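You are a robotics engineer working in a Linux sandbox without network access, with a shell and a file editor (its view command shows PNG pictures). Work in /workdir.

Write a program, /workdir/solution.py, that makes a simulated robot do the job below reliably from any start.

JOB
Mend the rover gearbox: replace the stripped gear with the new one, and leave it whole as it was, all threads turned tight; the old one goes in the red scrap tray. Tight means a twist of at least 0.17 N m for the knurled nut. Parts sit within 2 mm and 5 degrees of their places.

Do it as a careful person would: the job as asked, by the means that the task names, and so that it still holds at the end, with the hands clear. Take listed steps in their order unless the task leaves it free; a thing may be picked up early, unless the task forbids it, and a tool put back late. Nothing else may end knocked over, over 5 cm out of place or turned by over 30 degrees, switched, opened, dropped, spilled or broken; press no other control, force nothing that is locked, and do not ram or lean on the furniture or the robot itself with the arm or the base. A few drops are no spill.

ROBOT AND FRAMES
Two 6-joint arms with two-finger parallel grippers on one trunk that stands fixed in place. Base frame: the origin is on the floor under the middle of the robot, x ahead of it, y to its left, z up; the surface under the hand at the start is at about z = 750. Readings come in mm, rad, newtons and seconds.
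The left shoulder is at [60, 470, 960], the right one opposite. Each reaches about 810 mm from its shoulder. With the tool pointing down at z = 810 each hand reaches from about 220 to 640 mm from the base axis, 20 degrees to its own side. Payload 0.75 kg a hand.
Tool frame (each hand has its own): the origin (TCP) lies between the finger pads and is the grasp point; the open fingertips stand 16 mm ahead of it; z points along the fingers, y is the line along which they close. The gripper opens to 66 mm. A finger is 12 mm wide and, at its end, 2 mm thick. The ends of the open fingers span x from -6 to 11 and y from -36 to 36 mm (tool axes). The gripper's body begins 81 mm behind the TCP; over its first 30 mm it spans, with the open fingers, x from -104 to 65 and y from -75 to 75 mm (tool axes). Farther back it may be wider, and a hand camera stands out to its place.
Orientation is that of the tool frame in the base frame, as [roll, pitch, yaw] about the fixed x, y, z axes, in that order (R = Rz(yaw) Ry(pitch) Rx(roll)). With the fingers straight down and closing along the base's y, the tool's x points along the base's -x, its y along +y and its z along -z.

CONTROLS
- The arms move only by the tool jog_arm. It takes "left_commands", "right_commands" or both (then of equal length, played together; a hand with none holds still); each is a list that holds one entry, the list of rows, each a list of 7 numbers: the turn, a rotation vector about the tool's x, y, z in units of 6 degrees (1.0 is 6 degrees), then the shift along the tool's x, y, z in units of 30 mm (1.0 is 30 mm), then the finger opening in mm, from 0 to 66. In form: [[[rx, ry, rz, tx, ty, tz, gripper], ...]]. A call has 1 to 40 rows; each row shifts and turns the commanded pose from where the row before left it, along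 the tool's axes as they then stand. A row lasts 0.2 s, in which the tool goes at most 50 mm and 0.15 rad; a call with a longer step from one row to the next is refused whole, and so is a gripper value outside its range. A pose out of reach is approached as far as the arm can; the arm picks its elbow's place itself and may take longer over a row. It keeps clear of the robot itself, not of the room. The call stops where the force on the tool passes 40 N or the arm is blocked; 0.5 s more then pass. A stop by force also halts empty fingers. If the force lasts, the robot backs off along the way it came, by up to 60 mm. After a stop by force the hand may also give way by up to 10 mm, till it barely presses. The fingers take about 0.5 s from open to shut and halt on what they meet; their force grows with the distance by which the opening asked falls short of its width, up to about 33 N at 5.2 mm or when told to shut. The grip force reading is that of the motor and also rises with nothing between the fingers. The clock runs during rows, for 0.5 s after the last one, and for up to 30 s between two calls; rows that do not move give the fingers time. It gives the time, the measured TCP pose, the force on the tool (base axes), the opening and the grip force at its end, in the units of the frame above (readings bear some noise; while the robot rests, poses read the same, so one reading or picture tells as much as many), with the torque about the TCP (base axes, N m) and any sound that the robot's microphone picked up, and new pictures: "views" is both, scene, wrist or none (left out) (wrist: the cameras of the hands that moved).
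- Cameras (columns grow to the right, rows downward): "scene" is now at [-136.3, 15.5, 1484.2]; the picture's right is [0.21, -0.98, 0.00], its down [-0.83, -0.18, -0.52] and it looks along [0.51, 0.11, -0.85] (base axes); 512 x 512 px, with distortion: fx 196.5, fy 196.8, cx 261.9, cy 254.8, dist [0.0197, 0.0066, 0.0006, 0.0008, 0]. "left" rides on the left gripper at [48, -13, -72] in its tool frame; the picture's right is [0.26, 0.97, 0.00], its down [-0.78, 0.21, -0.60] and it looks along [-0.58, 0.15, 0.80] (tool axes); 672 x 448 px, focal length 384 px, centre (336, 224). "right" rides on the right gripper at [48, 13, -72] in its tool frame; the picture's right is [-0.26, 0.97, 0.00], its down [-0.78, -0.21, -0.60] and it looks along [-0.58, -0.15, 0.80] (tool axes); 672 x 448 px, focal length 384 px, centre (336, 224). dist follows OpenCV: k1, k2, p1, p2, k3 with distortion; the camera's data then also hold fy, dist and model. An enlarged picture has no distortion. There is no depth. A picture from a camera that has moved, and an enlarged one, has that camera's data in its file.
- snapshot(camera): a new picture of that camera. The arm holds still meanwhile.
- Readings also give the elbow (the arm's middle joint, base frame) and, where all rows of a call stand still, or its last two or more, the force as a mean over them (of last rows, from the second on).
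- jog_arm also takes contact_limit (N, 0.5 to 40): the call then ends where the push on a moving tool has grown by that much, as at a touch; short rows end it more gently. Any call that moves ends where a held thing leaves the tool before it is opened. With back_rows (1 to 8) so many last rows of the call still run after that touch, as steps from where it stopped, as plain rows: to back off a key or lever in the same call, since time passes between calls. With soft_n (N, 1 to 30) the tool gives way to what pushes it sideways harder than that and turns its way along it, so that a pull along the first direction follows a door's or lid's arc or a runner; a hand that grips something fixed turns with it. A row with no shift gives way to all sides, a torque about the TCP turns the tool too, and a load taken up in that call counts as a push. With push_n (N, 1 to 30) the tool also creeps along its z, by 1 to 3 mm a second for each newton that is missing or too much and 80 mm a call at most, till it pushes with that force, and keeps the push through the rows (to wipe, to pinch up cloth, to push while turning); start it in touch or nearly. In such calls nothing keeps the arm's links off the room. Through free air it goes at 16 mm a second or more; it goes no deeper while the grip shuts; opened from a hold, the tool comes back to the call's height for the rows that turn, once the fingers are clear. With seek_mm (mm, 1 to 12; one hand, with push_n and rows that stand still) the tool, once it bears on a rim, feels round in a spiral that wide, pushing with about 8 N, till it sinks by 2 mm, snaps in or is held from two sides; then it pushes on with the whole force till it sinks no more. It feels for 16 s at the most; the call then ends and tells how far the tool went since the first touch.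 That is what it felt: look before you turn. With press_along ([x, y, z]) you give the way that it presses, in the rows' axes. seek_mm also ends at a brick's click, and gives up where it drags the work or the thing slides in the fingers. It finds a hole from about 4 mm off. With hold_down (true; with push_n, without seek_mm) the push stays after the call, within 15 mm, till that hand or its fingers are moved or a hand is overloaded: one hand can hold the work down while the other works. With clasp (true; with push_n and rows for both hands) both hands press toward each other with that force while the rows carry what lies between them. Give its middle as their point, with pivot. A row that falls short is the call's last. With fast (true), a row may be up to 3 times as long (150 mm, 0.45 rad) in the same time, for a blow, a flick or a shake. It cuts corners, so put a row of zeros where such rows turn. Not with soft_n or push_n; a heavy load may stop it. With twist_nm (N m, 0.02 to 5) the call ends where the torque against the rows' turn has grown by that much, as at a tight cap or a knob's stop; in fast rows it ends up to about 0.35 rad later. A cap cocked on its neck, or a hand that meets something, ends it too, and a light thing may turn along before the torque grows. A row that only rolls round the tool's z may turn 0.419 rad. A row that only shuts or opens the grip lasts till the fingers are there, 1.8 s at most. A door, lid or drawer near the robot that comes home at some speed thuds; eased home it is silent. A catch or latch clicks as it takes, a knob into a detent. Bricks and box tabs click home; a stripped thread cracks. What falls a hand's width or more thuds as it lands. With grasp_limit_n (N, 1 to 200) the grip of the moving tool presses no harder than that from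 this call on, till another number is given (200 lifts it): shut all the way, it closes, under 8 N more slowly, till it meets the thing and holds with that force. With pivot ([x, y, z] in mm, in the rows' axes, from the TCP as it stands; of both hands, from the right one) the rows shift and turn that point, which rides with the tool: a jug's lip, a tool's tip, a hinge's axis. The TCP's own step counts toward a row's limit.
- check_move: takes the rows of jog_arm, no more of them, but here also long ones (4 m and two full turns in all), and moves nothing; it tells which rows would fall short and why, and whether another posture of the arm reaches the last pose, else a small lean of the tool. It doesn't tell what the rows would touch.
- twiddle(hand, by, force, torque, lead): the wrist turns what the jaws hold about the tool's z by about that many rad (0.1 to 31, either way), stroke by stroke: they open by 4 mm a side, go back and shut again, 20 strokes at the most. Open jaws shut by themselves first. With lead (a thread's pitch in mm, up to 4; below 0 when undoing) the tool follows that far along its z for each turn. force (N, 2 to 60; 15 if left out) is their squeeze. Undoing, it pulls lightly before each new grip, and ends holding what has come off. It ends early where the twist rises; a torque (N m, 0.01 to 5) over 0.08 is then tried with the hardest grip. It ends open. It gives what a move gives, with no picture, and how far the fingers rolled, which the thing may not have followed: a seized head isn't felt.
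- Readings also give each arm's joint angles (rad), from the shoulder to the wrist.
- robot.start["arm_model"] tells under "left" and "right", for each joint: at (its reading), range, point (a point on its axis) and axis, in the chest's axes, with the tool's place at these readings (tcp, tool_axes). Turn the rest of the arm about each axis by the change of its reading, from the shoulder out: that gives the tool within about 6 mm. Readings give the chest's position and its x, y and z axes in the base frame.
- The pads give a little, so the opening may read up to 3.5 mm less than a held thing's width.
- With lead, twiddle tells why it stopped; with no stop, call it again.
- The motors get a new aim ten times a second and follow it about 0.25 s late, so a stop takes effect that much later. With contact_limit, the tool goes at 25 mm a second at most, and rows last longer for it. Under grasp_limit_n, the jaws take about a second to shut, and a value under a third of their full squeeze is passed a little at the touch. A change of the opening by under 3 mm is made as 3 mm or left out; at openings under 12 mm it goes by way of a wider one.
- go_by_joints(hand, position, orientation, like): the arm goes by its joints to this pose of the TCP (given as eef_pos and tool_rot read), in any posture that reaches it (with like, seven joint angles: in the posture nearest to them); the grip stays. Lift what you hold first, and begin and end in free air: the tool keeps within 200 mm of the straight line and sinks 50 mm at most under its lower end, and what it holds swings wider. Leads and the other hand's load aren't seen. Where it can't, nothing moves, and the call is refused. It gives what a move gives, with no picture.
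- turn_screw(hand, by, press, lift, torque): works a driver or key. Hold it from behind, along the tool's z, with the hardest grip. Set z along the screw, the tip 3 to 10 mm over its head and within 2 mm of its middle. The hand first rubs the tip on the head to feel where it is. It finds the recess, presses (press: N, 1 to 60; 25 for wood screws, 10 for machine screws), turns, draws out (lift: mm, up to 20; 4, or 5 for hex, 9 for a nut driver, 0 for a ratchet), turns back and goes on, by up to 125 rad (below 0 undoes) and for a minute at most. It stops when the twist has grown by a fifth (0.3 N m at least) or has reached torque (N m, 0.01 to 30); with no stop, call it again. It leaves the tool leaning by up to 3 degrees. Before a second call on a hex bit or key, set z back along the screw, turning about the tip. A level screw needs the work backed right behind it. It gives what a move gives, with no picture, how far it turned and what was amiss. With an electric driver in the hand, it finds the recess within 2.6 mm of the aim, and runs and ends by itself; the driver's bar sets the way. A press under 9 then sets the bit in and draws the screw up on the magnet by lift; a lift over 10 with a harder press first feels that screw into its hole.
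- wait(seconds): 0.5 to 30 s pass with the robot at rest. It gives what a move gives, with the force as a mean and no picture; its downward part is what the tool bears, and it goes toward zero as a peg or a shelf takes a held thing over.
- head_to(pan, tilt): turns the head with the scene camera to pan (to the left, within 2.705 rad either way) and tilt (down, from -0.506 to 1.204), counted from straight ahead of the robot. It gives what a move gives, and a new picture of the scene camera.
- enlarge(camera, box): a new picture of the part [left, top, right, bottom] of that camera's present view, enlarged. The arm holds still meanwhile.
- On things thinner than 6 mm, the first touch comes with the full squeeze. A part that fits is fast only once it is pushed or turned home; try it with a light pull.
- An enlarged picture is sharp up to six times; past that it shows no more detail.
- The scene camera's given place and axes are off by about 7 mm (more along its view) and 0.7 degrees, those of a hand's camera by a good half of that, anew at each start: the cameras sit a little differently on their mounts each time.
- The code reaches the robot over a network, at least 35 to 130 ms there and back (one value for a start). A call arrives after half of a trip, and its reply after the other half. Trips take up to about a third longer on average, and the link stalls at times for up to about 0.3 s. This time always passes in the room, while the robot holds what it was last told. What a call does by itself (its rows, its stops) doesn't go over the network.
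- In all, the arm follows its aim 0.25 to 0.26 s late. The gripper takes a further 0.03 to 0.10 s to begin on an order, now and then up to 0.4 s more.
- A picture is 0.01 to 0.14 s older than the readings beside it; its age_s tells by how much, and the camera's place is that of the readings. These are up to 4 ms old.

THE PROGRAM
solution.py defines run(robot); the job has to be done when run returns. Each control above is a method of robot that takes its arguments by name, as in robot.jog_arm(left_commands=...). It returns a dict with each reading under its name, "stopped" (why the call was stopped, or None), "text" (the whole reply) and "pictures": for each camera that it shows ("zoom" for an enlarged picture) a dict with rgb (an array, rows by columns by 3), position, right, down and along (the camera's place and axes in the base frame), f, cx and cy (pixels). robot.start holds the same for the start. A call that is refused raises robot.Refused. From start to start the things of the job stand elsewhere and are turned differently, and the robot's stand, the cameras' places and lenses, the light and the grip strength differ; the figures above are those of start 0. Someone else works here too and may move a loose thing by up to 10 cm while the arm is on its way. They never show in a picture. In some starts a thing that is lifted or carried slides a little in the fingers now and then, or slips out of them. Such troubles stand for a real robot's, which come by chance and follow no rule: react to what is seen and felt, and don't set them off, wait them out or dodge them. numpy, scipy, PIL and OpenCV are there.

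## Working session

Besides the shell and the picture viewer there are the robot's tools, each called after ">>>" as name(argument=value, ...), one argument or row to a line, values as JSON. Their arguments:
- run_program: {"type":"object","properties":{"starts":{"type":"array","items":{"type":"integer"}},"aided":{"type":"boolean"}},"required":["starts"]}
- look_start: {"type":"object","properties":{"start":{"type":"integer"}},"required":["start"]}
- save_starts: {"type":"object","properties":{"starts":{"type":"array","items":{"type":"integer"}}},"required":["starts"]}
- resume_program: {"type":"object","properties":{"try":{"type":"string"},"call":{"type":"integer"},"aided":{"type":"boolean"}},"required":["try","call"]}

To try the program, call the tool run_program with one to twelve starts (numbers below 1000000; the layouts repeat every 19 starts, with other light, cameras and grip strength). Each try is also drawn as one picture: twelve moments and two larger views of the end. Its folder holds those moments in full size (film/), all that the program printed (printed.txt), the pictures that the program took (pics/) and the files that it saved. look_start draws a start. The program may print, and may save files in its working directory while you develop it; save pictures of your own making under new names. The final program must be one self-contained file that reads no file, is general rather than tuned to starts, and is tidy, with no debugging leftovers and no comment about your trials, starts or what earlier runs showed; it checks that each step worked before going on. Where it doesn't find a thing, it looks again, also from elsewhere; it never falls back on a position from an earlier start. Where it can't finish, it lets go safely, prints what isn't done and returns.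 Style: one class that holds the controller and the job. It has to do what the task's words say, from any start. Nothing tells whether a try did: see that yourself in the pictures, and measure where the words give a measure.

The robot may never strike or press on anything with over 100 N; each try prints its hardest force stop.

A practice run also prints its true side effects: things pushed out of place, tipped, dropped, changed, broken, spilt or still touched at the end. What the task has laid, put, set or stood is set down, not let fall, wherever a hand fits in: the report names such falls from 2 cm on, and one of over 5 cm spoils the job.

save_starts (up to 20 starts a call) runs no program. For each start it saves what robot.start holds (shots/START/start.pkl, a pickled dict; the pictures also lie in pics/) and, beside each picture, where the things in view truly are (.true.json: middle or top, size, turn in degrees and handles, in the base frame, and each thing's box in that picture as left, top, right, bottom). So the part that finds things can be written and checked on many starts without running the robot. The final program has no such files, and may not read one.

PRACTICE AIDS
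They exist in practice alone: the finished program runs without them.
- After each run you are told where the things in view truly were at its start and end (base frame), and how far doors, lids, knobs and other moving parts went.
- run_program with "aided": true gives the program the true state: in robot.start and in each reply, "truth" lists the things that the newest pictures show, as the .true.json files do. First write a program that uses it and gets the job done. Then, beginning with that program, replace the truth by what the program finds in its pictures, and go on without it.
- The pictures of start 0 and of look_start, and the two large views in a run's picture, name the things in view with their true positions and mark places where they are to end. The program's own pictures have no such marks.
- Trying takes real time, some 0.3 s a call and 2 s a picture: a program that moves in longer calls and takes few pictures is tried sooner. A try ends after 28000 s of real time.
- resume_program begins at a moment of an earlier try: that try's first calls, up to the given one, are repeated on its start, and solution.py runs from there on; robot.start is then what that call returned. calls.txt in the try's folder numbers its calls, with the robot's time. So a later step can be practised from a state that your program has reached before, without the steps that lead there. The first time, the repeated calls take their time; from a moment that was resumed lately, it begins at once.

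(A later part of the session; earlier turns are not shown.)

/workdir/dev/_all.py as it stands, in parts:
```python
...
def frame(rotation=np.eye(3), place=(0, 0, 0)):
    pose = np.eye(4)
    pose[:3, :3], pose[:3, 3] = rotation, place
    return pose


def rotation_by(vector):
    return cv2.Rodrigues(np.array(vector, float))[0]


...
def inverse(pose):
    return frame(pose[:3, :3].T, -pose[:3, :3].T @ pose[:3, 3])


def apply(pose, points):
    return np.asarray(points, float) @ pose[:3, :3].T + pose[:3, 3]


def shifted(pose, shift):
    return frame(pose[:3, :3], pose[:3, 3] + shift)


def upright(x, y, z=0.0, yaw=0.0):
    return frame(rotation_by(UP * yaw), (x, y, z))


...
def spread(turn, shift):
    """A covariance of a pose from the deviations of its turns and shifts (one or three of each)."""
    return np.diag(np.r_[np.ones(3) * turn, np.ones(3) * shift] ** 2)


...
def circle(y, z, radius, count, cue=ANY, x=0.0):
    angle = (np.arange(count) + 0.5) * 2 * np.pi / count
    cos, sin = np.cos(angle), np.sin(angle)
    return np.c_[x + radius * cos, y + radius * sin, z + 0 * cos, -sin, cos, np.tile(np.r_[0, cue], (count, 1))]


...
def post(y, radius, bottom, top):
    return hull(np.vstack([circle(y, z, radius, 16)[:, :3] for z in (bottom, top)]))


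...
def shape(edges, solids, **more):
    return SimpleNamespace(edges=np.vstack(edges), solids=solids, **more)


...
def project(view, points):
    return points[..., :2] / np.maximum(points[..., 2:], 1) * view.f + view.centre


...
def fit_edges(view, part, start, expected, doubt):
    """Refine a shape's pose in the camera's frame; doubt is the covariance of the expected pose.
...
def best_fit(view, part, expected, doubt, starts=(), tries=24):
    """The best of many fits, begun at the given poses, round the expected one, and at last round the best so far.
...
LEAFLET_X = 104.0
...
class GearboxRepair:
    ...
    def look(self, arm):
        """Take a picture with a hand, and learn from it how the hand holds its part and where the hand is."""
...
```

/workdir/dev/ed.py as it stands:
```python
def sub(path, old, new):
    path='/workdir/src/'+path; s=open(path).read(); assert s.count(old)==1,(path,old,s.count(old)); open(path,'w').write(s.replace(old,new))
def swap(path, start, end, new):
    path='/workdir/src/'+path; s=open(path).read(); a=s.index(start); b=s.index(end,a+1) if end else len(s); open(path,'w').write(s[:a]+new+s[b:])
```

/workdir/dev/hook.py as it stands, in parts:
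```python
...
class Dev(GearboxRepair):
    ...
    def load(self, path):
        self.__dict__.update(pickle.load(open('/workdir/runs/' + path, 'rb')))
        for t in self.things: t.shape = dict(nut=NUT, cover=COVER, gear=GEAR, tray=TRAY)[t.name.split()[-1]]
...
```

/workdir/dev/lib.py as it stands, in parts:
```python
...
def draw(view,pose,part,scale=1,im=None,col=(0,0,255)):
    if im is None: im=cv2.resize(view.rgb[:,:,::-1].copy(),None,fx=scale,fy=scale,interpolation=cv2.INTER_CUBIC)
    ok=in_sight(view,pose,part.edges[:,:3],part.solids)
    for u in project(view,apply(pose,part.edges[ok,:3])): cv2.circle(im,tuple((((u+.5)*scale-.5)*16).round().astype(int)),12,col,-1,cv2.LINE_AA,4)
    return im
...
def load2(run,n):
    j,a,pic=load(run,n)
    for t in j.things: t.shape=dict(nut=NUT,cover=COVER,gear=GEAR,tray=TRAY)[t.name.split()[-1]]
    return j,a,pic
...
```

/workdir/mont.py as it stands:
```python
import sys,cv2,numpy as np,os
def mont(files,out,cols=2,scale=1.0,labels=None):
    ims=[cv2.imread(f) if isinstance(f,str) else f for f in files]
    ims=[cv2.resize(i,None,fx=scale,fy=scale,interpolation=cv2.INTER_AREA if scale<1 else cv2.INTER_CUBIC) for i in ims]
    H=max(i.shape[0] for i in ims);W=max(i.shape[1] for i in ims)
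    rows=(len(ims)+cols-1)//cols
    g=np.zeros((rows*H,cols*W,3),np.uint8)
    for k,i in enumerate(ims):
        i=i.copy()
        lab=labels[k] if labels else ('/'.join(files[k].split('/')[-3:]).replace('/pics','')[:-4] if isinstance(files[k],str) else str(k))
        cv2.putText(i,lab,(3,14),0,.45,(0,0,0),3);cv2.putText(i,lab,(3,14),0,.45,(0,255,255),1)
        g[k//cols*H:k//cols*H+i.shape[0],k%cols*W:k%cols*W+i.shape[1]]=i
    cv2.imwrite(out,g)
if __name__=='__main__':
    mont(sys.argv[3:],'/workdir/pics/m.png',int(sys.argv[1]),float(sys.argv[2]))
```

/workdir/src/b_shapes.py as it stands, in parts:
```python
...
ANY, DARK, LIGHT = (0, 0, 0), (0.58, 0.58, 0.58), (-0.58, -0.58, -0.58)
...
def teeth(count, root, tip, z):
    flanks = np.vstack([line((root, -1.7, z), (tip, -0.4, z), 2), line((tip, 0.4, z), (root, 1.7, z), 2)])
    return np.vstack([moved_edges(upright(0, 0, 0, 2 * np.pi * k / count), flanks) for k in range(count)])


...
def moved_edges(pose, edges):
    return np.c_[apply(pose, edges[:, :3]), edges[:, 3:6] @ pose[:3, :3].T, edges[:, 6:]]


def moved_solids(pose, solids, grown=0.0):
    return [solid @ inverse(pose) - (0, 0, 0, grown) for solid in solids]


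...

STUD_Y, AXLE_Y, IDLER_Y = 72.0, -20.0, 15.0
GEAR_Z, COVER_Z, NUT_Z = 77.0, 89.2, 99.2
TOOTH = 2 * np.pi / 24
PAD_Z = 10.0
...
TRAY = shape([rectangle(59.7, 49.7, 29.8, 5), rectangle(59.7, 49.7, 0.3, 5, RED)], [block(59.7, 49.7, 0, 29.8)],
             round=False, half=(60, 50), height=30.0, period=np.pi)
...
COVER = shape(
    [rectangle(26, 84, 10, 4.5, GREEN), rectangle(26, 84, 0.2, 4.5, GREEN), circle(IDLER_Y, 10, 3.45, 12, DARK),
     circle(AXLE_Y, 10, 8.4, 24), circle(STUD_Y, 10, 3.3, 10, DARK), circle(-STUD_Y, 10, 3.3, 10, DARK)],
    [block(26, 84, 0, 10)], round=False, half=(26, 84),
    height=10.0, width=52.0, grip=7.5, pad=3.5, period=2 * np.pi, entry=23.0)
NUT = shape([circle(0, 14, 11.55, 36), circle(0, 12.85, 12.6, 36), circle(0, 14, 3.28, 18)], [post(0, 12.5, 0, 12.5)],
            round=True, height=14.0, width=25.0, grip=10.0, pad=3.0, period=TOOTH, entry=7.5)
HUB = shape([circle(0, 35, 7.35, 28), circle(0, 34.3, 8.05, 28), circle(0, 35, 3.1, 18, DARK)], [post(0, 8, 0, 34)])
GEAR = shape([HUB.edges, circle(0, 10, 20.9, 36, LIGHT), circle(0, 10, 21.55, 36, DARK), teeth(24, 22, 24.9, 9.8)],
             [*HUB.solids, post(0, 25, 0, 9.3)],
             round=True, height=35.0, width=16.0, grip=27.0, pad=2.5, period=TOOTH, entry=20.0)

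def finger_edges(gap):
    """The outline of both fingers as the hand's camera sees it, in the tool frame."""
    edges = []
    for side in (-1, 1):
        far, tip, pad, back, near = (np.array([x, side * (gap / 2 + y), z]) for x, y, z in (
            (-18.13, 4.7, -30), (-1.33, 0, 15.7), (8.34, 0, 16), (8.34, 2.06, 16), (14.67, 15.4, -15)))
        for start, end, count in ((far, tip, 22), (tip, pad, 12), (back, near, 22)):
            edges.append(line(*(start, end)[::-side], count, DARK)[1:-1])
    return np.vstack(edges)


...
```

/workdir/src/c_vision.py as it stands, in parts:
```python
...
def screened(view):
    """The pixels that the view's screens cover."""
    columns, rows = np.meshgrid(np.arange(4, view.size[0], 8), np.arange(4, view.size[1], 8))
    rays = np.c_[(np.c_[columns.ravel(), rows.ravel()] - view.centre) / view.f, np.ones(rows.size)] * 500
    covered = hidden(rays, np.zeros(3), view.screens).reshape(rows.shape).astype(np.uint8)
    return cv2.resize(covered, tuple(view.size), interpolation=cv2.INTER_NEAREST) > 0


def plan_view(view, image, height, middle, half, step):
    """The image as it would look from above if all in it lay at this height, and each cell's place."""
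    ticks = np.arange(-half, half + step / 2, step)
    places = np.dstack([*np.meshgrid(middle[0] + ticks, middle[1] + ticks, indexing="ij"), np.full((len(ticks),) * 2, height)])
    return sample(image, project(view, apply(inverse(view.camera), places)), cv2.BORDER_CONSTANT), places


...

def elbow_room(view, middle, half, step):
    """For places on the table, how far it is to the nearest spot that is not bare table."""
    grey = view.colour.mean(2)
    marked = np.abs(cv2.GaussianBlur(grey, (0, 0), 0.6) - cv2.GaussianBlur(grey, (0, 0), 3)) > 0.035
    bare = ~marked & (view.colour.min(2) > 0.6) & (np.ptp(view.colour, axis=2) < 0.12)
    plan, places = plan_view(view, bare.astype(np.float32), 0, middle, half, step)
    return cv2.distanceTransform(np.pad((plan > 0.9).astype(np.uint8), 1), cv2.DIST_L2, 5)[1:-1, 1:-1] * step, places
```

View /workdir/pics/m.png

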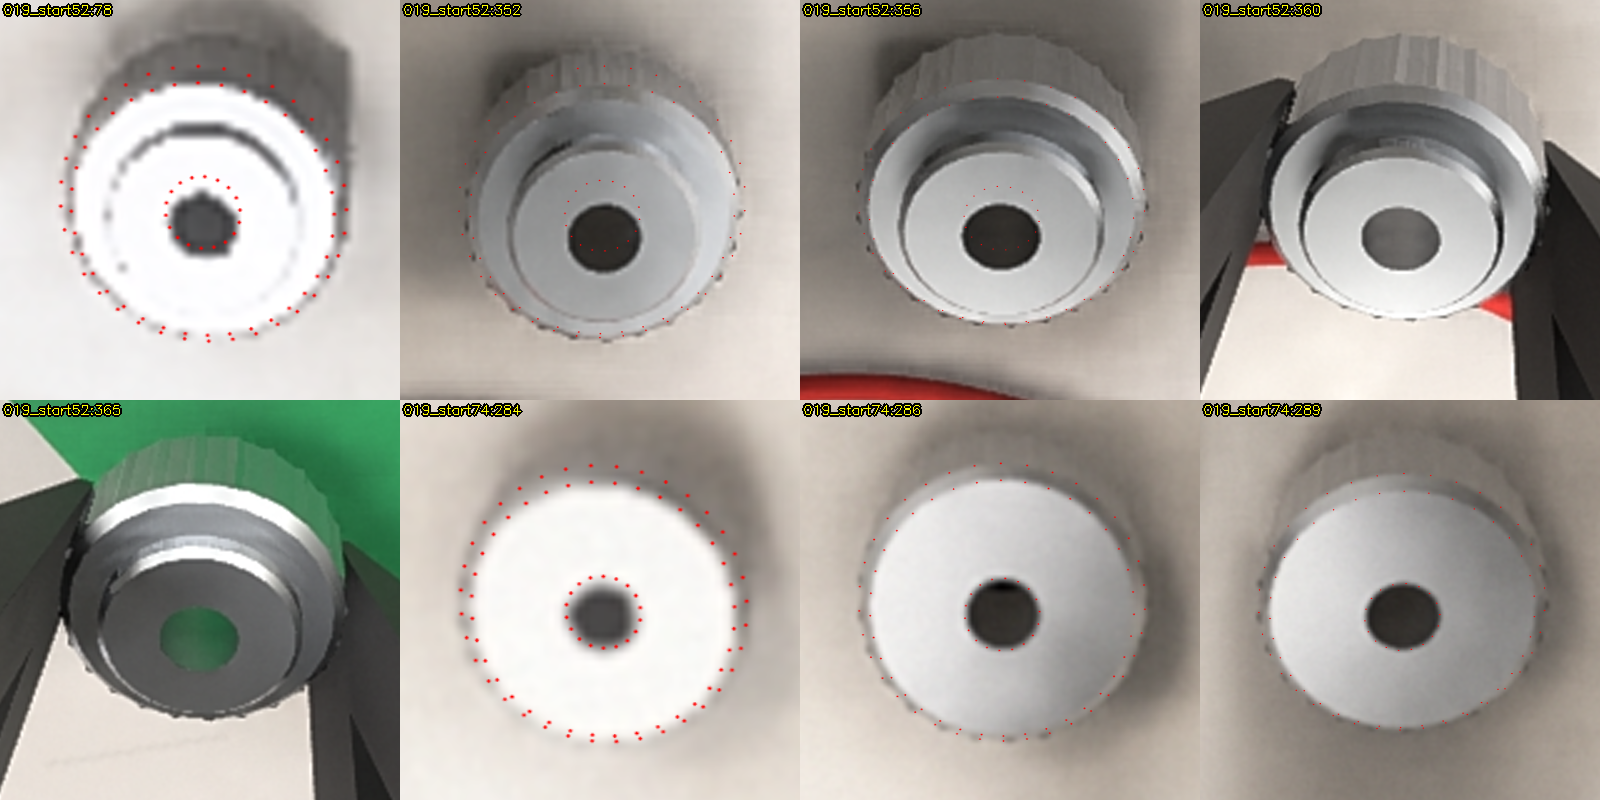

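```bash
cd /workdir && for x in 019_start52 019_start54 019_start56; do n=$(grep -B30 "has turned" runs/$x/log.txt | grep -E "^[0-9]+ " | head -30 | tail -1 | cut -d' ' -f1); echo == $x $n; python3 dev/lg.py $x $((n-16)) $n 1 | cut -c1-150| grep -v raised | tail -8; done; echo; python3 dev/lg.py 019_start51 0 500 1 | grep -B6 -A8 "raised take\|raised let_go" | cut -c1-150 | head -30;  python3 dev/lg.py 019_start74 0 500 1 | grep -B5 -A5 "not where" | cut -c1-150 | head -16; grep -h STOPPED runs/019_start58/log.txt | cut -c1-200; python3 - <<'E'
import pickle,numpy as np
d=pickle.load(open('/workdir/runs/019_start52/v0076.pkl','rb'))
a=d['state']['arms'][0]; print(a.chain.limits, a.chain.axes.round(2), a.chain.points.round(), a.chain.at)
E
```

```text
== 019_start52 214
200 fit old gear OK 124 0.53 [0.5,-20,76.7] yaw 7.5 tilt [0,-0.1]
202 fit old gear OK 110 0.52 [0.1,-20,76.5] yaw 7.4 tilt [0.2,-0.2]
210 hold old gear OK 78 0.53 [1.2,0.05,8.49] tilt [-5.6,0.2]
212 hold old gear OK 79 0.54 [1.19,0.06,8.49] tilt [-5.6,0.4]
212 fit scrap tray OK 29 0.97 [-57.9,-164.7,-2.8] yaw 134.5 tilt [0,0]
## 212 set_down [left,[-57.9,-164.7,1.2]]
214 hold old gear OK 76 0.51 [1.42,-0.01,8.07] tilt [-5.3,0.4]
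## 214 put_aside [old gear]
== 019_start54 170
## 159 take [left,old gear,[11.1,0,35.6]]
161 fit old gear OK 136 0.62 [0.3,-20.2,76.8] yaw 7.6 tilt [0.1,-0.2] T[2,-20,76.5],-90,0
164 fit old gear OK 114 0.52 [0.3,-20.4,76.7] yaw 7.5 tilt [0.1,-0.2] T[2,-20,76.5],-90,0
168 hold old gear OK 75 0.47 [1.02,0.07,9.19] tilt [-18.2,0.3] T[0,-18,103.5],-89,1
170 hold old gear OK 71 0.45 [1.07,0.05,9.08] tilt [-18.2,0.4] T[-49,-206,80.5],-89,1
170 fit scrap tray OK 24 0.97 [-44.5,-212.7,-0.8] yaw 68.8 tilt [-0.1,-0.1] T[-48,-209,0],-111,0
## 170 set_down [left,[-44.5,-212.7,3.2]]
## 170 put_aside [old gear]
== 019_start56 242
228 fit cover OK 82 0.78 [-144.8,11.4,-2.2] yaw 20.1 tilt [0,-0.2] T[-146,8,0],-70,0
230 fit cover OK 83 0.76 [-143.5,11.3,-1.2] yaw 20.1 tilt [-0,-0.2] T[-146,8,0],-70,0
237 hold cover OK 72 0.71 [2.96,-0.02,9.52] tilt [-5.8,-0] T[-147,8,18],-70,1
239 hold cover OK 58 0.57 [2.47,0.02,9.63] tilt [-5.7,-0] T[-1,4,135],-89,1
242 hold cover OK 58 0.56 [3.67,0.02,15.91] tilt [-4.4,-0.2] T[0,-1,111],-90,3
## 242 put_aside [cover]

## -> slide_home True
229 fit cover OK 78 0.63 [-0.9,0.8,90] yaw -0.1 tilt [1,-0.6] T[-1,0,89],-90,0
CHECK screw_on_left_nut call 229 t 425.6
## 229 screw_on [left nut]
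## -> (left,0) 0 s
## 229 take [left,left nut,[3,0,20]]
## raised take LookupError(the left nut is not where it was)
## raised screw_on LookupError(the left nut is not where it was)
## 231 find [left nut]
234 fit left nut OK 34 0.37 [-75.6,237.1,-0.8] yaw 0 tilt [0,0] T[-76,238,0],-66,0 [-7,308,0],-49,0
234 fit left nut -- 11 0.62 [88.9,-7.6,6.5] yaw 0 tilt [0,-0]
236 fit left nut OK 45 0.49 [-77.8,237.1,-0.8] yaw 0 tilt [0,0] T[-76,238,0],-66,0 [-7,308,0],-49,0
## 236 screw_on [left nut]
## -> (left,0) 0 s
## 236 take [left,left nut,[3,0,20]]
207 fit old gear OK 142 0.59 [-6.5,-231.9,3.5] yaw 19.3 tilt [0.1,0.3] T[-3,-232,3.5],-138,0
CHECK put_in_new_gear call 207 t 393.3
## 207 put_in [new gear]
## -> (left,0) 0.1 s
## 207 take [left,new gear,[2.5,0,37]]
## raised take LookupError(the new gear is not where it was)
## raised put_in LookupError(the new gear is not where it was)
## 211 find [new gear]
214 fit new gear OK 91 0.38 [-124.4,-38.5,1] yaw -2.8 tilt [-0,0] T[-123,-38,-0.5],154,0
214 fit new gear -- 107 0.47 [-2,-231.6,1] yaw 4.3 tilt [-0,0]
216 fit new gear OK 84 0.38 [-124.6,-37.5,3.6] yaw -3.5 tilt [0.2,-0.1] T[-123,-38,-0.5],154,0
## 216 put_in [new gear]
144 jog_arm STOPPED stopped in row 1 (left hand): the force on the tool passed its limit at 40 N (the readings are from after the stop); the commanded pose is now the measured one
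231 jog_arm STOPPED stopped in row 3 (right hand): it sank and bears again, or is held from two sides; the commanded pose is now the measured one
331 jog_arm STOPPED stopped in row 19 (left hand): the torque grew by the amount asked; the commanded pose is now the measured one
412 jog_arm STOPPED stopped in row 28 (left hand): the torque grew by the amount asked; the commanded pose is now the measured one
[[-3.05433  3.05433]
 [-1.81514  1.22173]
 [ 0.03491  3.10669]
 [-3.05433  3.05433]
 [-1.8326   2.19911]
 [-3.05433  3.05433]] [[ 0.    0.   -1.  ]
 [ 0.65  0.76  0.  ]
 [ 0.65  0.76  0.  ]
 [-0.76  0.65 -0.03]
 [ 0.65  0.76 -0.  ]
 [ 0.02 -0.01  1.  ]] [[  60.  470.  912.]
 [  60.  470.  960.]
 [ 133.  408. 1250.]
 [ 285.  278. 1257.]
 [ 361.  213. 1260.]
 [ 360.  215. 1156.]] [0.70476 0.12357 1.41372 0.00227 1.6263  0.7011 ]
```

```bash
cd /workdir && python3 dev/lg.py 019_start58 136 152 2 | cut -c1-190; python3 dev/lg.py 019_start56 222 246 2 | cut -c1-170
```

```text
136 jog8 l [0.6,-70.4,152.5] m[-1.8,2.3,-12.2] tilt [0.6,-1.1] roll -0.01 gap 23.4 F [-3.7,4.9,-0.9] 0.01
137 hold right nut OK 35 0.57 [2.38,-0,7.74] tilt [-0.5,-0.1] T[2,319,0],-123,0 [-1,-68,135],-99,1
## 137 set_down [left,[-92,346,0]]
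138 jog18 l [-88.5,345,56.7] m[1.5,0.1,-1] tilt [0.7,-1.1] roll 0.18 gap 23.4 F [1,-0.2,1.4] 0.02
139 hold right nut OK 44 0.69 [2.45,0.01,7.85] tilt [-1.1,-0] T[2,319,0],-123,0 [-91,344,36],-70,1
140 jog4 l [-89.2,342.3,29.6] m[0.7,-2.5,-1.3] tilt [1.3,-1.5] roll 0.19 gap 23.4 F [0.8,-0.6,1.2] -0.03
141 jog2 l [-88.8,342.5,24.5] m[1.2,-2.4,-1.1] tilt [1.3,-1.4] roll 0.18 gap 23.4 F [0.3,0.4,0.9] -0.01
142 jog2 l [-89.1,343,19.4] m[0.9,-1.9,-1.2] tilt [1.4,-1.3] roll 0.18 gap 23.4 F [-0.8,0.2,11.7] 0.03
143 jog2 l [-88.8,343.5,17.2] m[1.2,-1.4,1.8] tilt [1.6,-1.3] roll 0.18 gap 23.4 F [-4.8,2,27] 0.08
144 STOP row 1 (left hand): the force on the tool passed its limit at 40 N (the readings are from after the stop)
144 jog1 l [-89.1,343.3,17.6] m[0,0,0] tilt [1.4,-1.6] roll 0.2 gap 23.4 F [-0.4,1,6.2] 0.05
## -> lower -0.3
145 jog3 l [-85.8,348,17.9] m[-1.3,4.7,-4.4] tilt [2.1,-0.9] roll 0.17 gap 45.5 F [-1.4,-0.7,1.4] 0.01
146 jog4 l [-84.3,354,53.2] m[-7.5,6.3,-8.9] tilt [2.9,-0.1] roll 0.16 gap 45.5 F [-1.2,-0.3,-1.9] 0.02
147 fit right nut OK 55 0.61 [-90.1,344.9,1] yaw -164.7 tilt [-0.1,-0] T[2,319,0],-123,0 [-89,343,0],-71,0
CHECK take_off_cover call 147 t 308.5
## 147 put_aside [cover]
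148 jog4 l [-91.2,357.7,164.7] m[-6.9,3.7,-10.3] tilt [2.4,0.4] roll 0.18 gap 45.5 F [-0.1,-0.3,-2.6] 0.04
149 jog7 l [-96.4,376.2,250] m[-5.3,4.3,-11.5] tilt [-4.7,-2.5] roll -0.2 gap 66 F [0.4,-0.7,-2.1] -0.02
## -> (left,0) 0 s
## -> [-92,202,0] 0.1 s
## 150 take [left,cover,[3.5,0,17.5]]
151 jog17 l [-0.2,1,147.2] m[-0.2,4.5,-4.5] tilt [0.4,0.7] roll 0.61 gap 66 F [0.8,0,1.4] 0.02
152 fit cover OK 71 0.71 [-0.1,-0.4,89.2] yaw 0 tilt [-0.1,-0.2] T[0,0,89],-90,0
222 jog3 r [0.2,-19.9,113] m[-1.2,-1,-11.1] tilt [11.4,14.3] roll -0.1 gap 35.8 F [3.8,5.1,0.4] 0.02
223 jog4 r [0.1,-21.5,142.5] m[-2.3,-3.5,-26.2] tilt [11.1,14] roll -0.09 gap 35.8 F [0.2,0.5,-1.8] 0.05
224 fit new gear OK 130 0.61 [1.1,-19.7,76.3] yaw 7 tilt [0.2,0] T[0,-19,76.5],89,0
CHECK put_in_cover call 224 t 435
## 224 put_in [cover]
## -> (left,5.7) 0.2 s
## 224 take [left,cover,[4.2,0,17.5]]
225 jog1 r [-0.9,-22.4,168.7] m[-0.9,-1.2,-6.3] tilt [10.7,13.6] roll -0.09 gap 35.8 F [-5.7,-5.3,-1.4] 0.02
226 jog14 r [-187.3,-468.4,250.8] m[5.3,0.5,-2.5] tilt [0.9,-2.8] roll 0.2 gap 65.6 F [3,0.3,0.7] -0.09
227 jog17 l [-141.9,8.2,62.6] m[3.8,2.8,1.1] tilt [2.7,-5.6] roll 0.26 gap 65.9 F [-0.3,0,0.8] 0.05
228 fit cover OK 82 0.78 [-144.8,11.4,-2.2] yaw 20.1 tilt [0,-0.2] T[-146,8,0],-70,0
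229 jog5 l [-142.5,8.3,26.3] m[1.4,-0.8,0.6] tilt [2.7,-5.9] roll 0.27 gap 65.9 F [0.2,-0.1,1.8] 0
230 fit cover OK 83 0.76 [-143.5,11.3,-1.2] yaw 20.1 tilt [-0,-0.2] T[-146,8,0],-70,0
231 jog5 l [-141.2,8.2,18.5] m[1.4,-0.8,1.9] tilt [2.6,-5.6] roll 0.27 gap 65.9 F [0.5,-0.2,1.5] 0.04
232 jog5 l [-141.4,8.8,16.7] m[1.2,-0.2,0.2] tilt [2.8,-6] roll 0.27 gap 65.9 F [0.1,0.1,2.3] 0.01
233 jog5 l [-143.5,8.9,16] m[-0.8,-0.1,-0.5] tilt [1.8,-5.2] roll 0.28 gap 65.9 F [-0.1,-1.5,1.2] 0.01
234 jog5 l [-143.1,8.8,16.3] m[-0.4,-0.1,-0.2] tilt [2,-5.3] roll 0.28 gap 65.9 F [-0.3,-0.2,2.7] -0.02
235 jog3 l [-143.8,8.6,16.3] m[-3.7,3.7,-7.8] tilt [1.8,-5.4] roll 0.29 gap 50.9 F [-0.2,0,0.8] -0.03
236 jog4 l [-144.5,8.6,33.6] m[-5.9,7.4,-18.4] tilt [1.1,-4.9] roll 0.29 gap 50.9 F [0.1,-1.2,-3] 0.04
237 hold cover OK 72 0.71 [2.96,-0.02,9.52] tilt [-5.8,-0] T[-147,8,18],-70,1
238 jog10 l [-1.6,1.8,152.6] m[-1.6,3.8,-1.9] tilt [-0.7,-5.3] roll 0.81 gap 50.9 F [-1.8,2.2,-2.2] 0.04
239 hold cover OK 58 0.57 [2.47,0.02,9.63] tilt [-5.7,-0] T[-1,4,135],-89,1
240 jog6 l [-2.6,-0.9,135] m[-2.6,0.6,0.4] tilt [-0.5,-5.4] roll 0.82 gap 50.9 F [-2.1,2.5,2.9] 0.02
241 jog6 l [0,-2,135.1] m[0,-0.5,0.5] tilt [-0.4,-5.7] roll 0.82 gap 51.2 F [0.9,-2.1,9.9] 0.04
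242 hold cover OK 58 0.56 [3.67,0.02,15.91] tilt [-4.4,-0.2] T[0,-1,111],-90,3
## raised put_in LookupError(the cover has turned in the fingers)
## 242 put_aside [cover]
## -> [-116,154,0] 0.1 s
## 243 set_down [left,[-116,154,0]]
244 jog12 l [-113.3,152.7,62.4] m[2.7,1.1,-1.3] tilt [-0.4,-4.4] roll 0.94 gap 50.9 F [-0.2,0,0] 0.04
245 hold cover OK 64 0.63 [3.24,0.02,15.98] tilt [-1.7,-0.2] T[-117,152,38],-90,3
246 jog5 l [-114.3,149.6,33.8] m[1.7,-1.6,-2.7] tilt [-0.6,-1.6] roll 0.9 gap 50.9 F [-0.1,-0.5,1.2] 0
```

```bash
cd /workdir/dev && export OMP_NUM_THREADS=1 OPENBLAS_NUM_THREADS=1 && cat > t20.py <<'E'
from lib import *
V=[]
for n in (352,355,360,362,365):
    j,a,pic=load2('019_start52',n); t=j.nuts[0]; held=a.held is t; ih=getattr(t,'in_hand',None); v=j.look(a)
    pose=inverse(a.mount)@ih if held else inverse(v.camera)@upright(23.5,285.3,-1.5)
    v.screens=[]; V.append((v,pose))
def mk(p): return shape([circle(0,14,3.28,18),circle(0,14,p[0],30),circle(0,14-p[1],p[2],30),circle(0,14-p[3],11.55,36),circle(0,14-p[3]-1.15,12.6,36)],[post(0,12.5,0,12.5-p[3]),post(0,p[0],5,13.5)])
p=np.array([8.4,.6,9,3.]); D=spread(.01,2)
P=[best_fit(v,mk(p),e,D).pose for v,e in V]
def score(p): return sum(fit_edges(v,mk(p),s,e,D).support for (v,e),s in zip(V,P))
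b=score(p); rng=np.random.default_rng(0)
for k in range(250):
    q=p+rng.normal(0,.3 if k<120 else .1,4); s=score(q)
    if s>b: b,p=s,q
print(p.round(2),b)
ims=[]
for (v,e),s in zip(V,P):
    f=best_fit(v,mk(p),e,D); print(round(f.share,2),round(f.support),(inverse(e)@f.pose)[:3,3].round(1)); pose=f.pose
    u=project(v,apply(pose,mk(p).edges[:,:3])); c=(u.min(0)+u.max(0))/2; h=np.ptp(u,axis=0).max()*.7
    S=3; im=draw(v,pose,mk(p),S); M=np.array([[1,0,0],[0,1,0]])*160/(h*S); M[:,2]=160-c*S*160/(h*S); ims.append(cv2.warpAffine(im,M,(320,320),flags=cv2.INTER_AREA))
cv2.imwrite('/workdir/pics/under.png',np.hstack(ims))
E
python3 t20.py; cd ../runs; cat 019*/trace.txt | grep -E "_joint angles" | sed -E 's/.*\[(.*)\]/\1/' | awk -F, '{print $6}' | sort -n | sed -n '1p;30p;300p'; cat 019*/trace.txt | grep -E "_joint angles" | sed -E 's/.*\[(.*)\]/\1/' | awk -F, '{print $5}' | sort -n | sed -n '1p;$p'
```

```text
[8.12 0.52 8.87 2.93] 421.0178770264589
0.51 77 [ 0.2  0.9 -2. ]
0.65 97 [-0.1 -0.2 -1.7]
0.52 76 [-0.1 -0.3  3.2]
0.55 82 [0.3 0.  2.8]
0.59 89 [ 0.2 -0.   2.8]
 0.066
 0.361
 0.593
 -2.126
 0.438
```

```bash
cd /workdir/runs && for r in 019*; do awk -v r=$r '/^--- /{n=$2} /_joint angles/{s=$0; gsub(/.*\[|\]/,"",s); split(s,q,", "); if (q[6]<0.36 || q[5]<-0.5) print r, n, $1, s}' $r/trace.txt | awk '{k=$1$3; if (k!=p || $2>last+3) print; p=k; last=$2}'; done | head; python3 ../dev/lg.py 019_start52 420 440 2 | cut -c1-150 | head -20
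```

```text
019_start54 172 left_joint 0.243, -0.202, 0.0, 2.768, -0.326, 0.243, 0.513
019_start54 187 left_joint 0.257, -0.225, 0.0, 2.758, -0.326, 0.281, 0.578
019_start58 140 left_joint 0.396, 0.124, 0.0, 2.587, -0.028, 0.344, -0.187
019_start58 344 left_joint 0.398, 0.175, 0.0, 2.555, -0.068, 0.356, 0.098
420 jog8 l [-2,71.2,121.8] m[0.6,-3.8,-0.5] tilt [0.5,-0.5] roll 2.88 gap 23.2 F [1.9,-2,5.8] 0.04
421 jog4 l [-2.2,72.9,129.2] m[-4.7,5.2,-16.3] tilt [0.4,-0.3] roll 2.89 gap 23.2 F [-0.3,-1.2,-0.6] -0.06
422 jog4 l [-2.4,73.4,143.2] m[-4.5,3.7,-14.8] tilt [0.4,-0.1] roll 2.89 gap 23.2 F [0,-0.4,-1.9] 0.04
## -> comes_off True
## raised start_thread LookupError(the thread of the left nut does not catch)
## raised screw_on LookupError(the thread of the left nut does not catch)
## 422 put_aside [left nut]
## -> [-92,154,0] 0.1 s
## 423 set_down [left,[-92,154,0]]
425 jog43 l [-84.2,155.5,56] m[4.8,-0.4,-3] tilt [1.5,-0.8] roll -1.17 gap 23.2 F [0.5,-0.7,0.1] 0.01
426 hold left nut OK 34 0.49 [3.66,-0.05,9.2] tilt [-1.2,-0.6] T[-87,153,40],-13,179 [-86,346,0],-78,0
427 jog5 l [-83.7,152.6,29.4] m[5.4,-3.3,-2.8] tilt [2,-0.5] roll -1.21 gap 23.2 F [0.3,-0.6,0.8] -0.02
428 jog5 l [-90.6,154.5,35.2] m[-1.5,-1.4,2.9] tilt [2,-0.5] roll -1.21 gap 23.2 F [0.9,-0.2,1.2] 0.02
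429 jog1 l [-92,155.2,31.9] m[-2.9,-0.7,0.7] tilt [1.8,-0.5] roll -1.21 gap 23.2 F [0.3,-1.3,0.9] 0.01
430 jog2 l [-92.3,155.4,28.5] m[-3.3,-0.5,0.6] tilt [1.7,-0.4] roll -1.21 gap 23.2 F [-0.4,-0.3,1.5] 0.03
431 jog2 l [-92.2,155.6,23.8] m[-3.1,-0.3,-0.7] tilt [1.6,-0.4] roll -1.21 gap 23.2 F [-0.5,-0.5,2.4] 0
432 jog2 l [-92,156.1,20.4] m[-3,0.3,0.6] tilt [1.7,-0.4] roll -1.21 gap 23.2 F [-0.6,-0.9,0.9] 0.01
433 jog2 l [-92.1,156.6,16.4] m[-3,0.8,-0.1] tilt [1.5,-0.4] roll -1.2 gap 23.2 F [0,0.1,1] 0
434 jog2 l [-92.1,156.6,15.7] m[-3,0.8,3.3] tilt [1.5,-0.4] roll -1.2 gap 23.2 F [-3.5,1.7,12.1] -0.01
435 jog1 l [-92.1,156.6,15.7] m[-3,0.8,4] tilt [1.5,-0.4] roll -1.2 gap 23.2 F [-4.3,2.2,16.6] 0.01
```

View /workdir/pics/under.png

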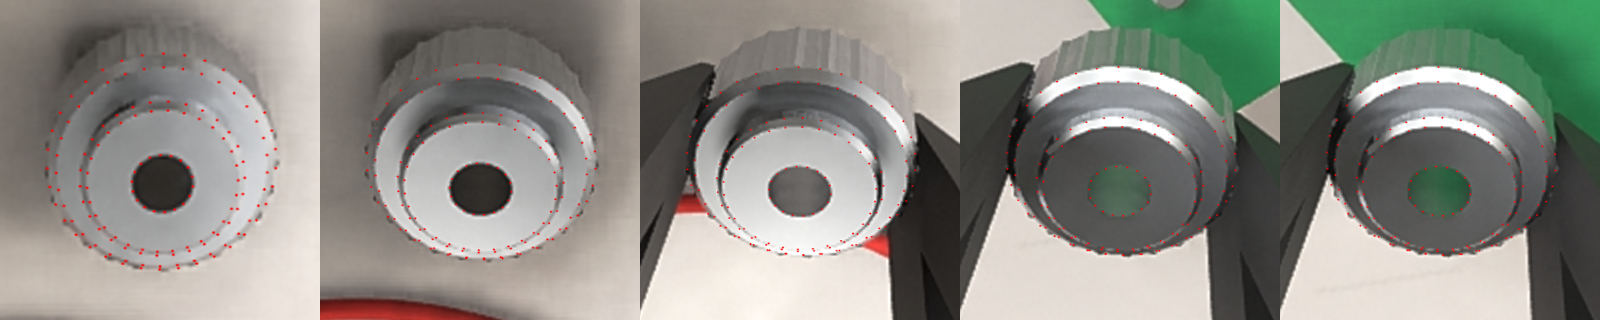

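```bash
cd /workdir/runs && awk '/^--- /{n=$2} /^left_joint angles/{if (n>=171 && n<=188) print n, $0}' 019_start54/trace.txt | cut -c1-90; python3 ../dev/lg.py 019_start54 170 188 2 | grep -v raised | cut -c1-130
```

```text
172 left_joint angles: [0.243, -0.202, 0.0, 2.768, -0.326, 0.243, 0.513]
174 left_joint angles: [0.239, -0.061, 0.0, 2.793, -0.81, 0.093, 1.004]
175 left_joint angles: [0.25, -0.086, 0.0, 2.808, -0.735, 0.101, 0.937]
176 left_joint angles: [0.25, -0.059, 0.0, 2.81, -0.929, 0.086, 1.131]
177 left_joint angles: [0.25, -0.031, 0.0, 2.81, -1.171, 0.073, 1.37]
178 left_joint angles: [0.25, -0.007, 0.0, 2.812, -1.405, 0.066, 1.606]
179 left_joint angles: [0.25, 0.014, 0.0, 2.815, -1.801, 0.066, 2.009]
180 left_joint angles: [0.25, 0.021, 0.0, 2.813, -1.941, 0.068, 2.147]
181 left_joint angles: [0.248, 0.023, 0.0, 2.813, -2.126, 0.087, 2.33]
182 left_joint angles: [0.262, -0.195, 0.0, 2.793, -0.581, 0.169, 0.78]
184 left_joint angles: [0.258, -0.579, 0.0, 2.635, -0.141, 0.7, 0.304]
185 left_joint angles: [0.213, -0.45, 0.0, 2.196, 0.002, 1.401, 0.211]
187 left_joint angles: [0.257, -0.225, 0.0, 2.758, -0.326, 0.281, 0.578]
170 hold old gear OK 71 0.45 [1.07,0.05,9.08] tilt [-18.2,0.4] T[-49,-206,80.5],-89,1
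170 fit scrap tray OK 24 0.97 [-44.5,-212.7,-0.8] yaw 68.8 tilt [-0.1,-0.1] T[-48,-209,0],-111,0
## 170 set_down [left,[-44.5,-212.7,3.2]]
## 170 put_aside [old gear]
## -> [-140,334,0] 0.1 s
## 171 set_down [left,[-140,334,0]]
172 jog22 l [-136.1,334.2,72.8] m[5.8,0.2,-3.1] tilt [18.3,0.1] roll -0.51 gap 14.6 F [0.2,-0.3,1.8] -0.01
173 hold old gear OK 83 0.53 [1.07,0.04,9.19] tilt [-18.3,0.5] T[-130,339,39.5],-37,1
174 jog12 l [-135.7,334.4,46.6] m[6.2,0.5,-2.5] tilt [18.7,0] roll -1 gap 14.6 F [0.8,-0.9,0.2] 0.03
175 jog5 l [-141.2,333.1,48.7] m[0.7,-0.8,-0.4] tilt [18.6,-0.2] roll -0.94 gap 14.6 F [0.6,-0.1,0.4] 0.03
176 jog3 l [-141.1,333.9,44.1] m[0.8,0,-0.6] tilt [18.6,0.1] roll -1.13 gap 14.6 F [0,-1.4,1.2] -0.01
177 jog4 l [-140.3,333.9,39.8] m[1.7,0,-0.4] tilt [18.6,0.1] roll -1.37 gap 14.6 F [0.2,-0.5,-0.4] -0.03
178 jog5 l [-140.7,333.9,35.6] m[1.2,-0,-0.1] tilt [18.6,0.1] roll -1.61 gap 14.6 F [0.2,-1.3,-0.3] 0.02
179 jog6 l [-138.8,333,32.9] m[3.1,-1,1.2] tilt [19.3,-0.2] roll -2.01 gap 14.6 F [-2.8,2,9.8] 0.01
180 jog4 l [-136.7,331.9,32.5] m[5.2,-2,3.6] tilt [19.7,-0.4] roll -2.15 gap 14.6 F [-6.1,3.2,15.6] -0.01
## -> lower -3.6
181 jog5 l [-131.9,332.8,33.9] m[-4,0.4,-4] tilt [21.1,-0.2] roll -2.33 gap 35.6 F [1,-0.6,-0.1] -0.01
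182 jog35 l [-130.9,332.6,72.1] m[-7.4,1.4,-5.8] tilt [21.7,0.1] roll -0.78 gap 35.6 F [0.1,-0.6,-2] 0
183 fit old gear OK 106 0.65 [-132.1,333.5,-3.8] yaw 62.8 tilt [0.7,0.1] T[-127,338,-0.5],-34,0
## 183 scrap [old gear]
## 183 find [scrap tray]
184 jog8 l [-138,335.6,166.2] m[-7.1,3,-8.8] tilt [20.7,-0] roll -0.3 gap 35.6 F [0.1,-1.1,-1.6] 0.03
185 jog6 l [-149.4,331.2,252.2] m[-7.5,3.5,-5.9] tilt [-2.1,0.4] roll -0.21 gap 65.6 F [-2.1,-0.5,-0.6] 0.04
186 fit scrap tray OK 69 0.55 [-45.2,-210.8,-6.1] yaw 69 tilt [0.5,-0.3] T[-48,-209,0],-111,0
186 fit scrap tray OK 90 0.71 [-40.3,-212.5,-14.1] yaw 69 tilt [0.3,-0.3] T[-48,-209,0],-111,0
186 fit scrap tray OK 60 0.48 [-44.3,-221.7,3.3] yaw 159.1 tilt [0.1,-0.2] T[-48,-209,0],-111,0
## -> (left,18.6) 0.3 s
## 186 take [left,old gear,[11.1,0,35.6]]
187 jog11 l [-135.5,333.3,78.3] m[-2.5,-0.1,-0.2] tilt [18.3,0.5] roll -0.58 gap 35.6 F [0.1,0.7,1.3] 0
188 fit old gear OK 105 0.58 [-132.4,334.2,-4.2] yaw 62.7 tilt [0.7,0.1] T[-127,338,-0.5],-34,0
```

```bash
cd /workdir/dev && export OMP_NUM_THREADS=1 OPENBLAS_NUM_THREADS=1 && cp -r ../src ../src_old5 && python3 - <<'E'
from ed import *
# ---- shapes
sub('b_shapes.py','''

STUD_Y, AXLE_Y''','''

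def tipped(form, underside, tilt, grip, turned_grip):
    """A round part as it rests on the table with its top tipped towards -x by this angle. The pads take it at
    the height grip along its axis; after a quarter turn they will be turned_grip above the table."""
    turn = frame(rotation_by((0, -tilt, 0)))
    edges = np.vstack([form.edges, moved_edges(frame(np.diag([1.0, -1.0, -1.0])), np.vstack(underside))])
    heights, pads = apply(turn, edges[:, :3])[:, 2], apply(turn, (0, 0, grip))
    pose = shifted(turn, (-pads[0], 0, -heights.min()))
    return shape([moved_edges(pose, edges)], moved_solids(pose, form.solids), round=True, height=np.ptp(heights),
                 width=form.width, grip=pads[2] - heights.min(), pad=3.0, entry=0.0, turned_grip=turned_grip,
                 period=TOOTH if tilt > 3 else 2 * np.pi)


STUD_Y, AXLE_Y''')
swap('b_shapes.py','NUT = shape(','HUB = shape(','''NUT = shape([circle(0, 14, 11.55, 36), circle(0, 12.85, 12.6, 36), circle(0, 14, 3.28, 18)],
            [post(0, 12.5, 3.5, 12.5), post(0, 8.5, 0, 13.9)],
            round=True, height=14.0, width=25.0, grip=10.0, pad=3.0, period=TOOTH, entry=7.5)
''')
sub('b_shapes.py','''

def finger_edges''','''
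# How a nut or a gear may lie after a fall. The undersides are given as they would look from above.
COLLAR = [circle(0, 0, 3.28, 18), circle(0, 0, 8.12, 24), circle(0, -0.52, 8.87, 24),
          circle(0, -2.93, 11.55, 36), circle(0, -4.08, 12.6, 36)]
GEAR_BACK = [circle(0, 0, 3.1, 18, DARK), circle(0, 0, 21.55, 36), teeth(24, 22, 24.9, -0.2)]
NUT.tipped = [tipped(NUT, COLLAR, np.pi, 5, 13), tipped(NUT, COLLAR, np.pi / 2, 8.5, 10)]
GEAR.tipped = [tipped(GEAR, GEAR_BACK, 2.17, 25, 36), tipped(GEAR, GEAR_BACK, np.pi / 2, 25, 28)]
COVER.tipped = TRAY.tipped = []


def finger_edges''')
# ---- vision
sub('c_vision.py','''def elbow_room(''','''def lumps(view, form, middle, half, count=6):
    """Rough poses of a nut or gear that lies on its side: the places with the most edges in all directions."""
    height = form.height / 2
    plan, places = plan_view(view, view.colour.mean(2), height, middle, half, 1.5)
    free = plan_view(view, (~screened(view)).astype(np.float32), height, middle, half, 1.5)[0] > 0.99
    edginess = cv2.cornerMinEigenVal(cv2.GaussianBlur(plan, (0, 0), 0.8), 7) * cv2.erode(free.astype(np.uint8), np.ones((11, 11)))
    edginess = cv2.GaussianBlur(np.sqrt(np.abs(edginess)), (0, 0), form.height / 5) * (places[..., 0] < LEAFLET_X)
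    peaks = np.argwhere((edginess == cv2.dilate(edginess, np.ones((15, 15)))) & (edginess > 0.003))
    peaks = peaks[np.argsort(-edginess[tuple(peaks.T)])[:count]]
    return [upright(*places[row, column, :2]) for row, column in peaks]


def elbow_room(''')
E
cat > ../dev/e7.py <<'E'
E
grep -n "shape is\|form is" ../src/[de]_*.py | cut -c1-170
```

```text
../src/d_control.py:240:            (part.seat, HUB if part.shape is GEAR else part.shape) for part in parts if part.state == "seated"]).edges
../src/e_job.py:36:            doubt = moved_doubt(pads, doubt) + spread((0, 0, 0.06 * (part.shape is GEAR)), 0)
../src/e_job.py:48:        enough = fit.support > (12 if form is TRAY and fit.share > 0.7 else 0.15 * len(form.edges))
../src/e_job.py:50:        if fit.good and form is GEAR:
../src/e_job.py:64:                 if form is NUT and other is not thing and other.state != "lost"]
../src/e_job.py:70:        turns, small = (0.008, 0.008, 0.02 if thing.shape is NUT else 0.1), thing.shape.round
../src/e_job.py:84:        doubt = spread((0.03, 0.03, 0.1 if part.shape is GEAR else 0.03), 4)
../src/e_job.py:181:            fit = self.fit_near(view, part, part.pose, spread((tilt, tilt, 0.1 if part.shape is GEAR else 0.01), (1, 1, rise)))
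../src/e_job.py:252:        if part.shape is NUT and place is part.seat:
../src/e_job.py:422:        elif part.shape is NUT and part.state != "loose":
../src/e_job.py:483:        if part.pose[2, 3] - part.seat[2, 3] > (5 if part.shape is GEAR else 3) or tilt_of(part.pose) > 0.06:
```

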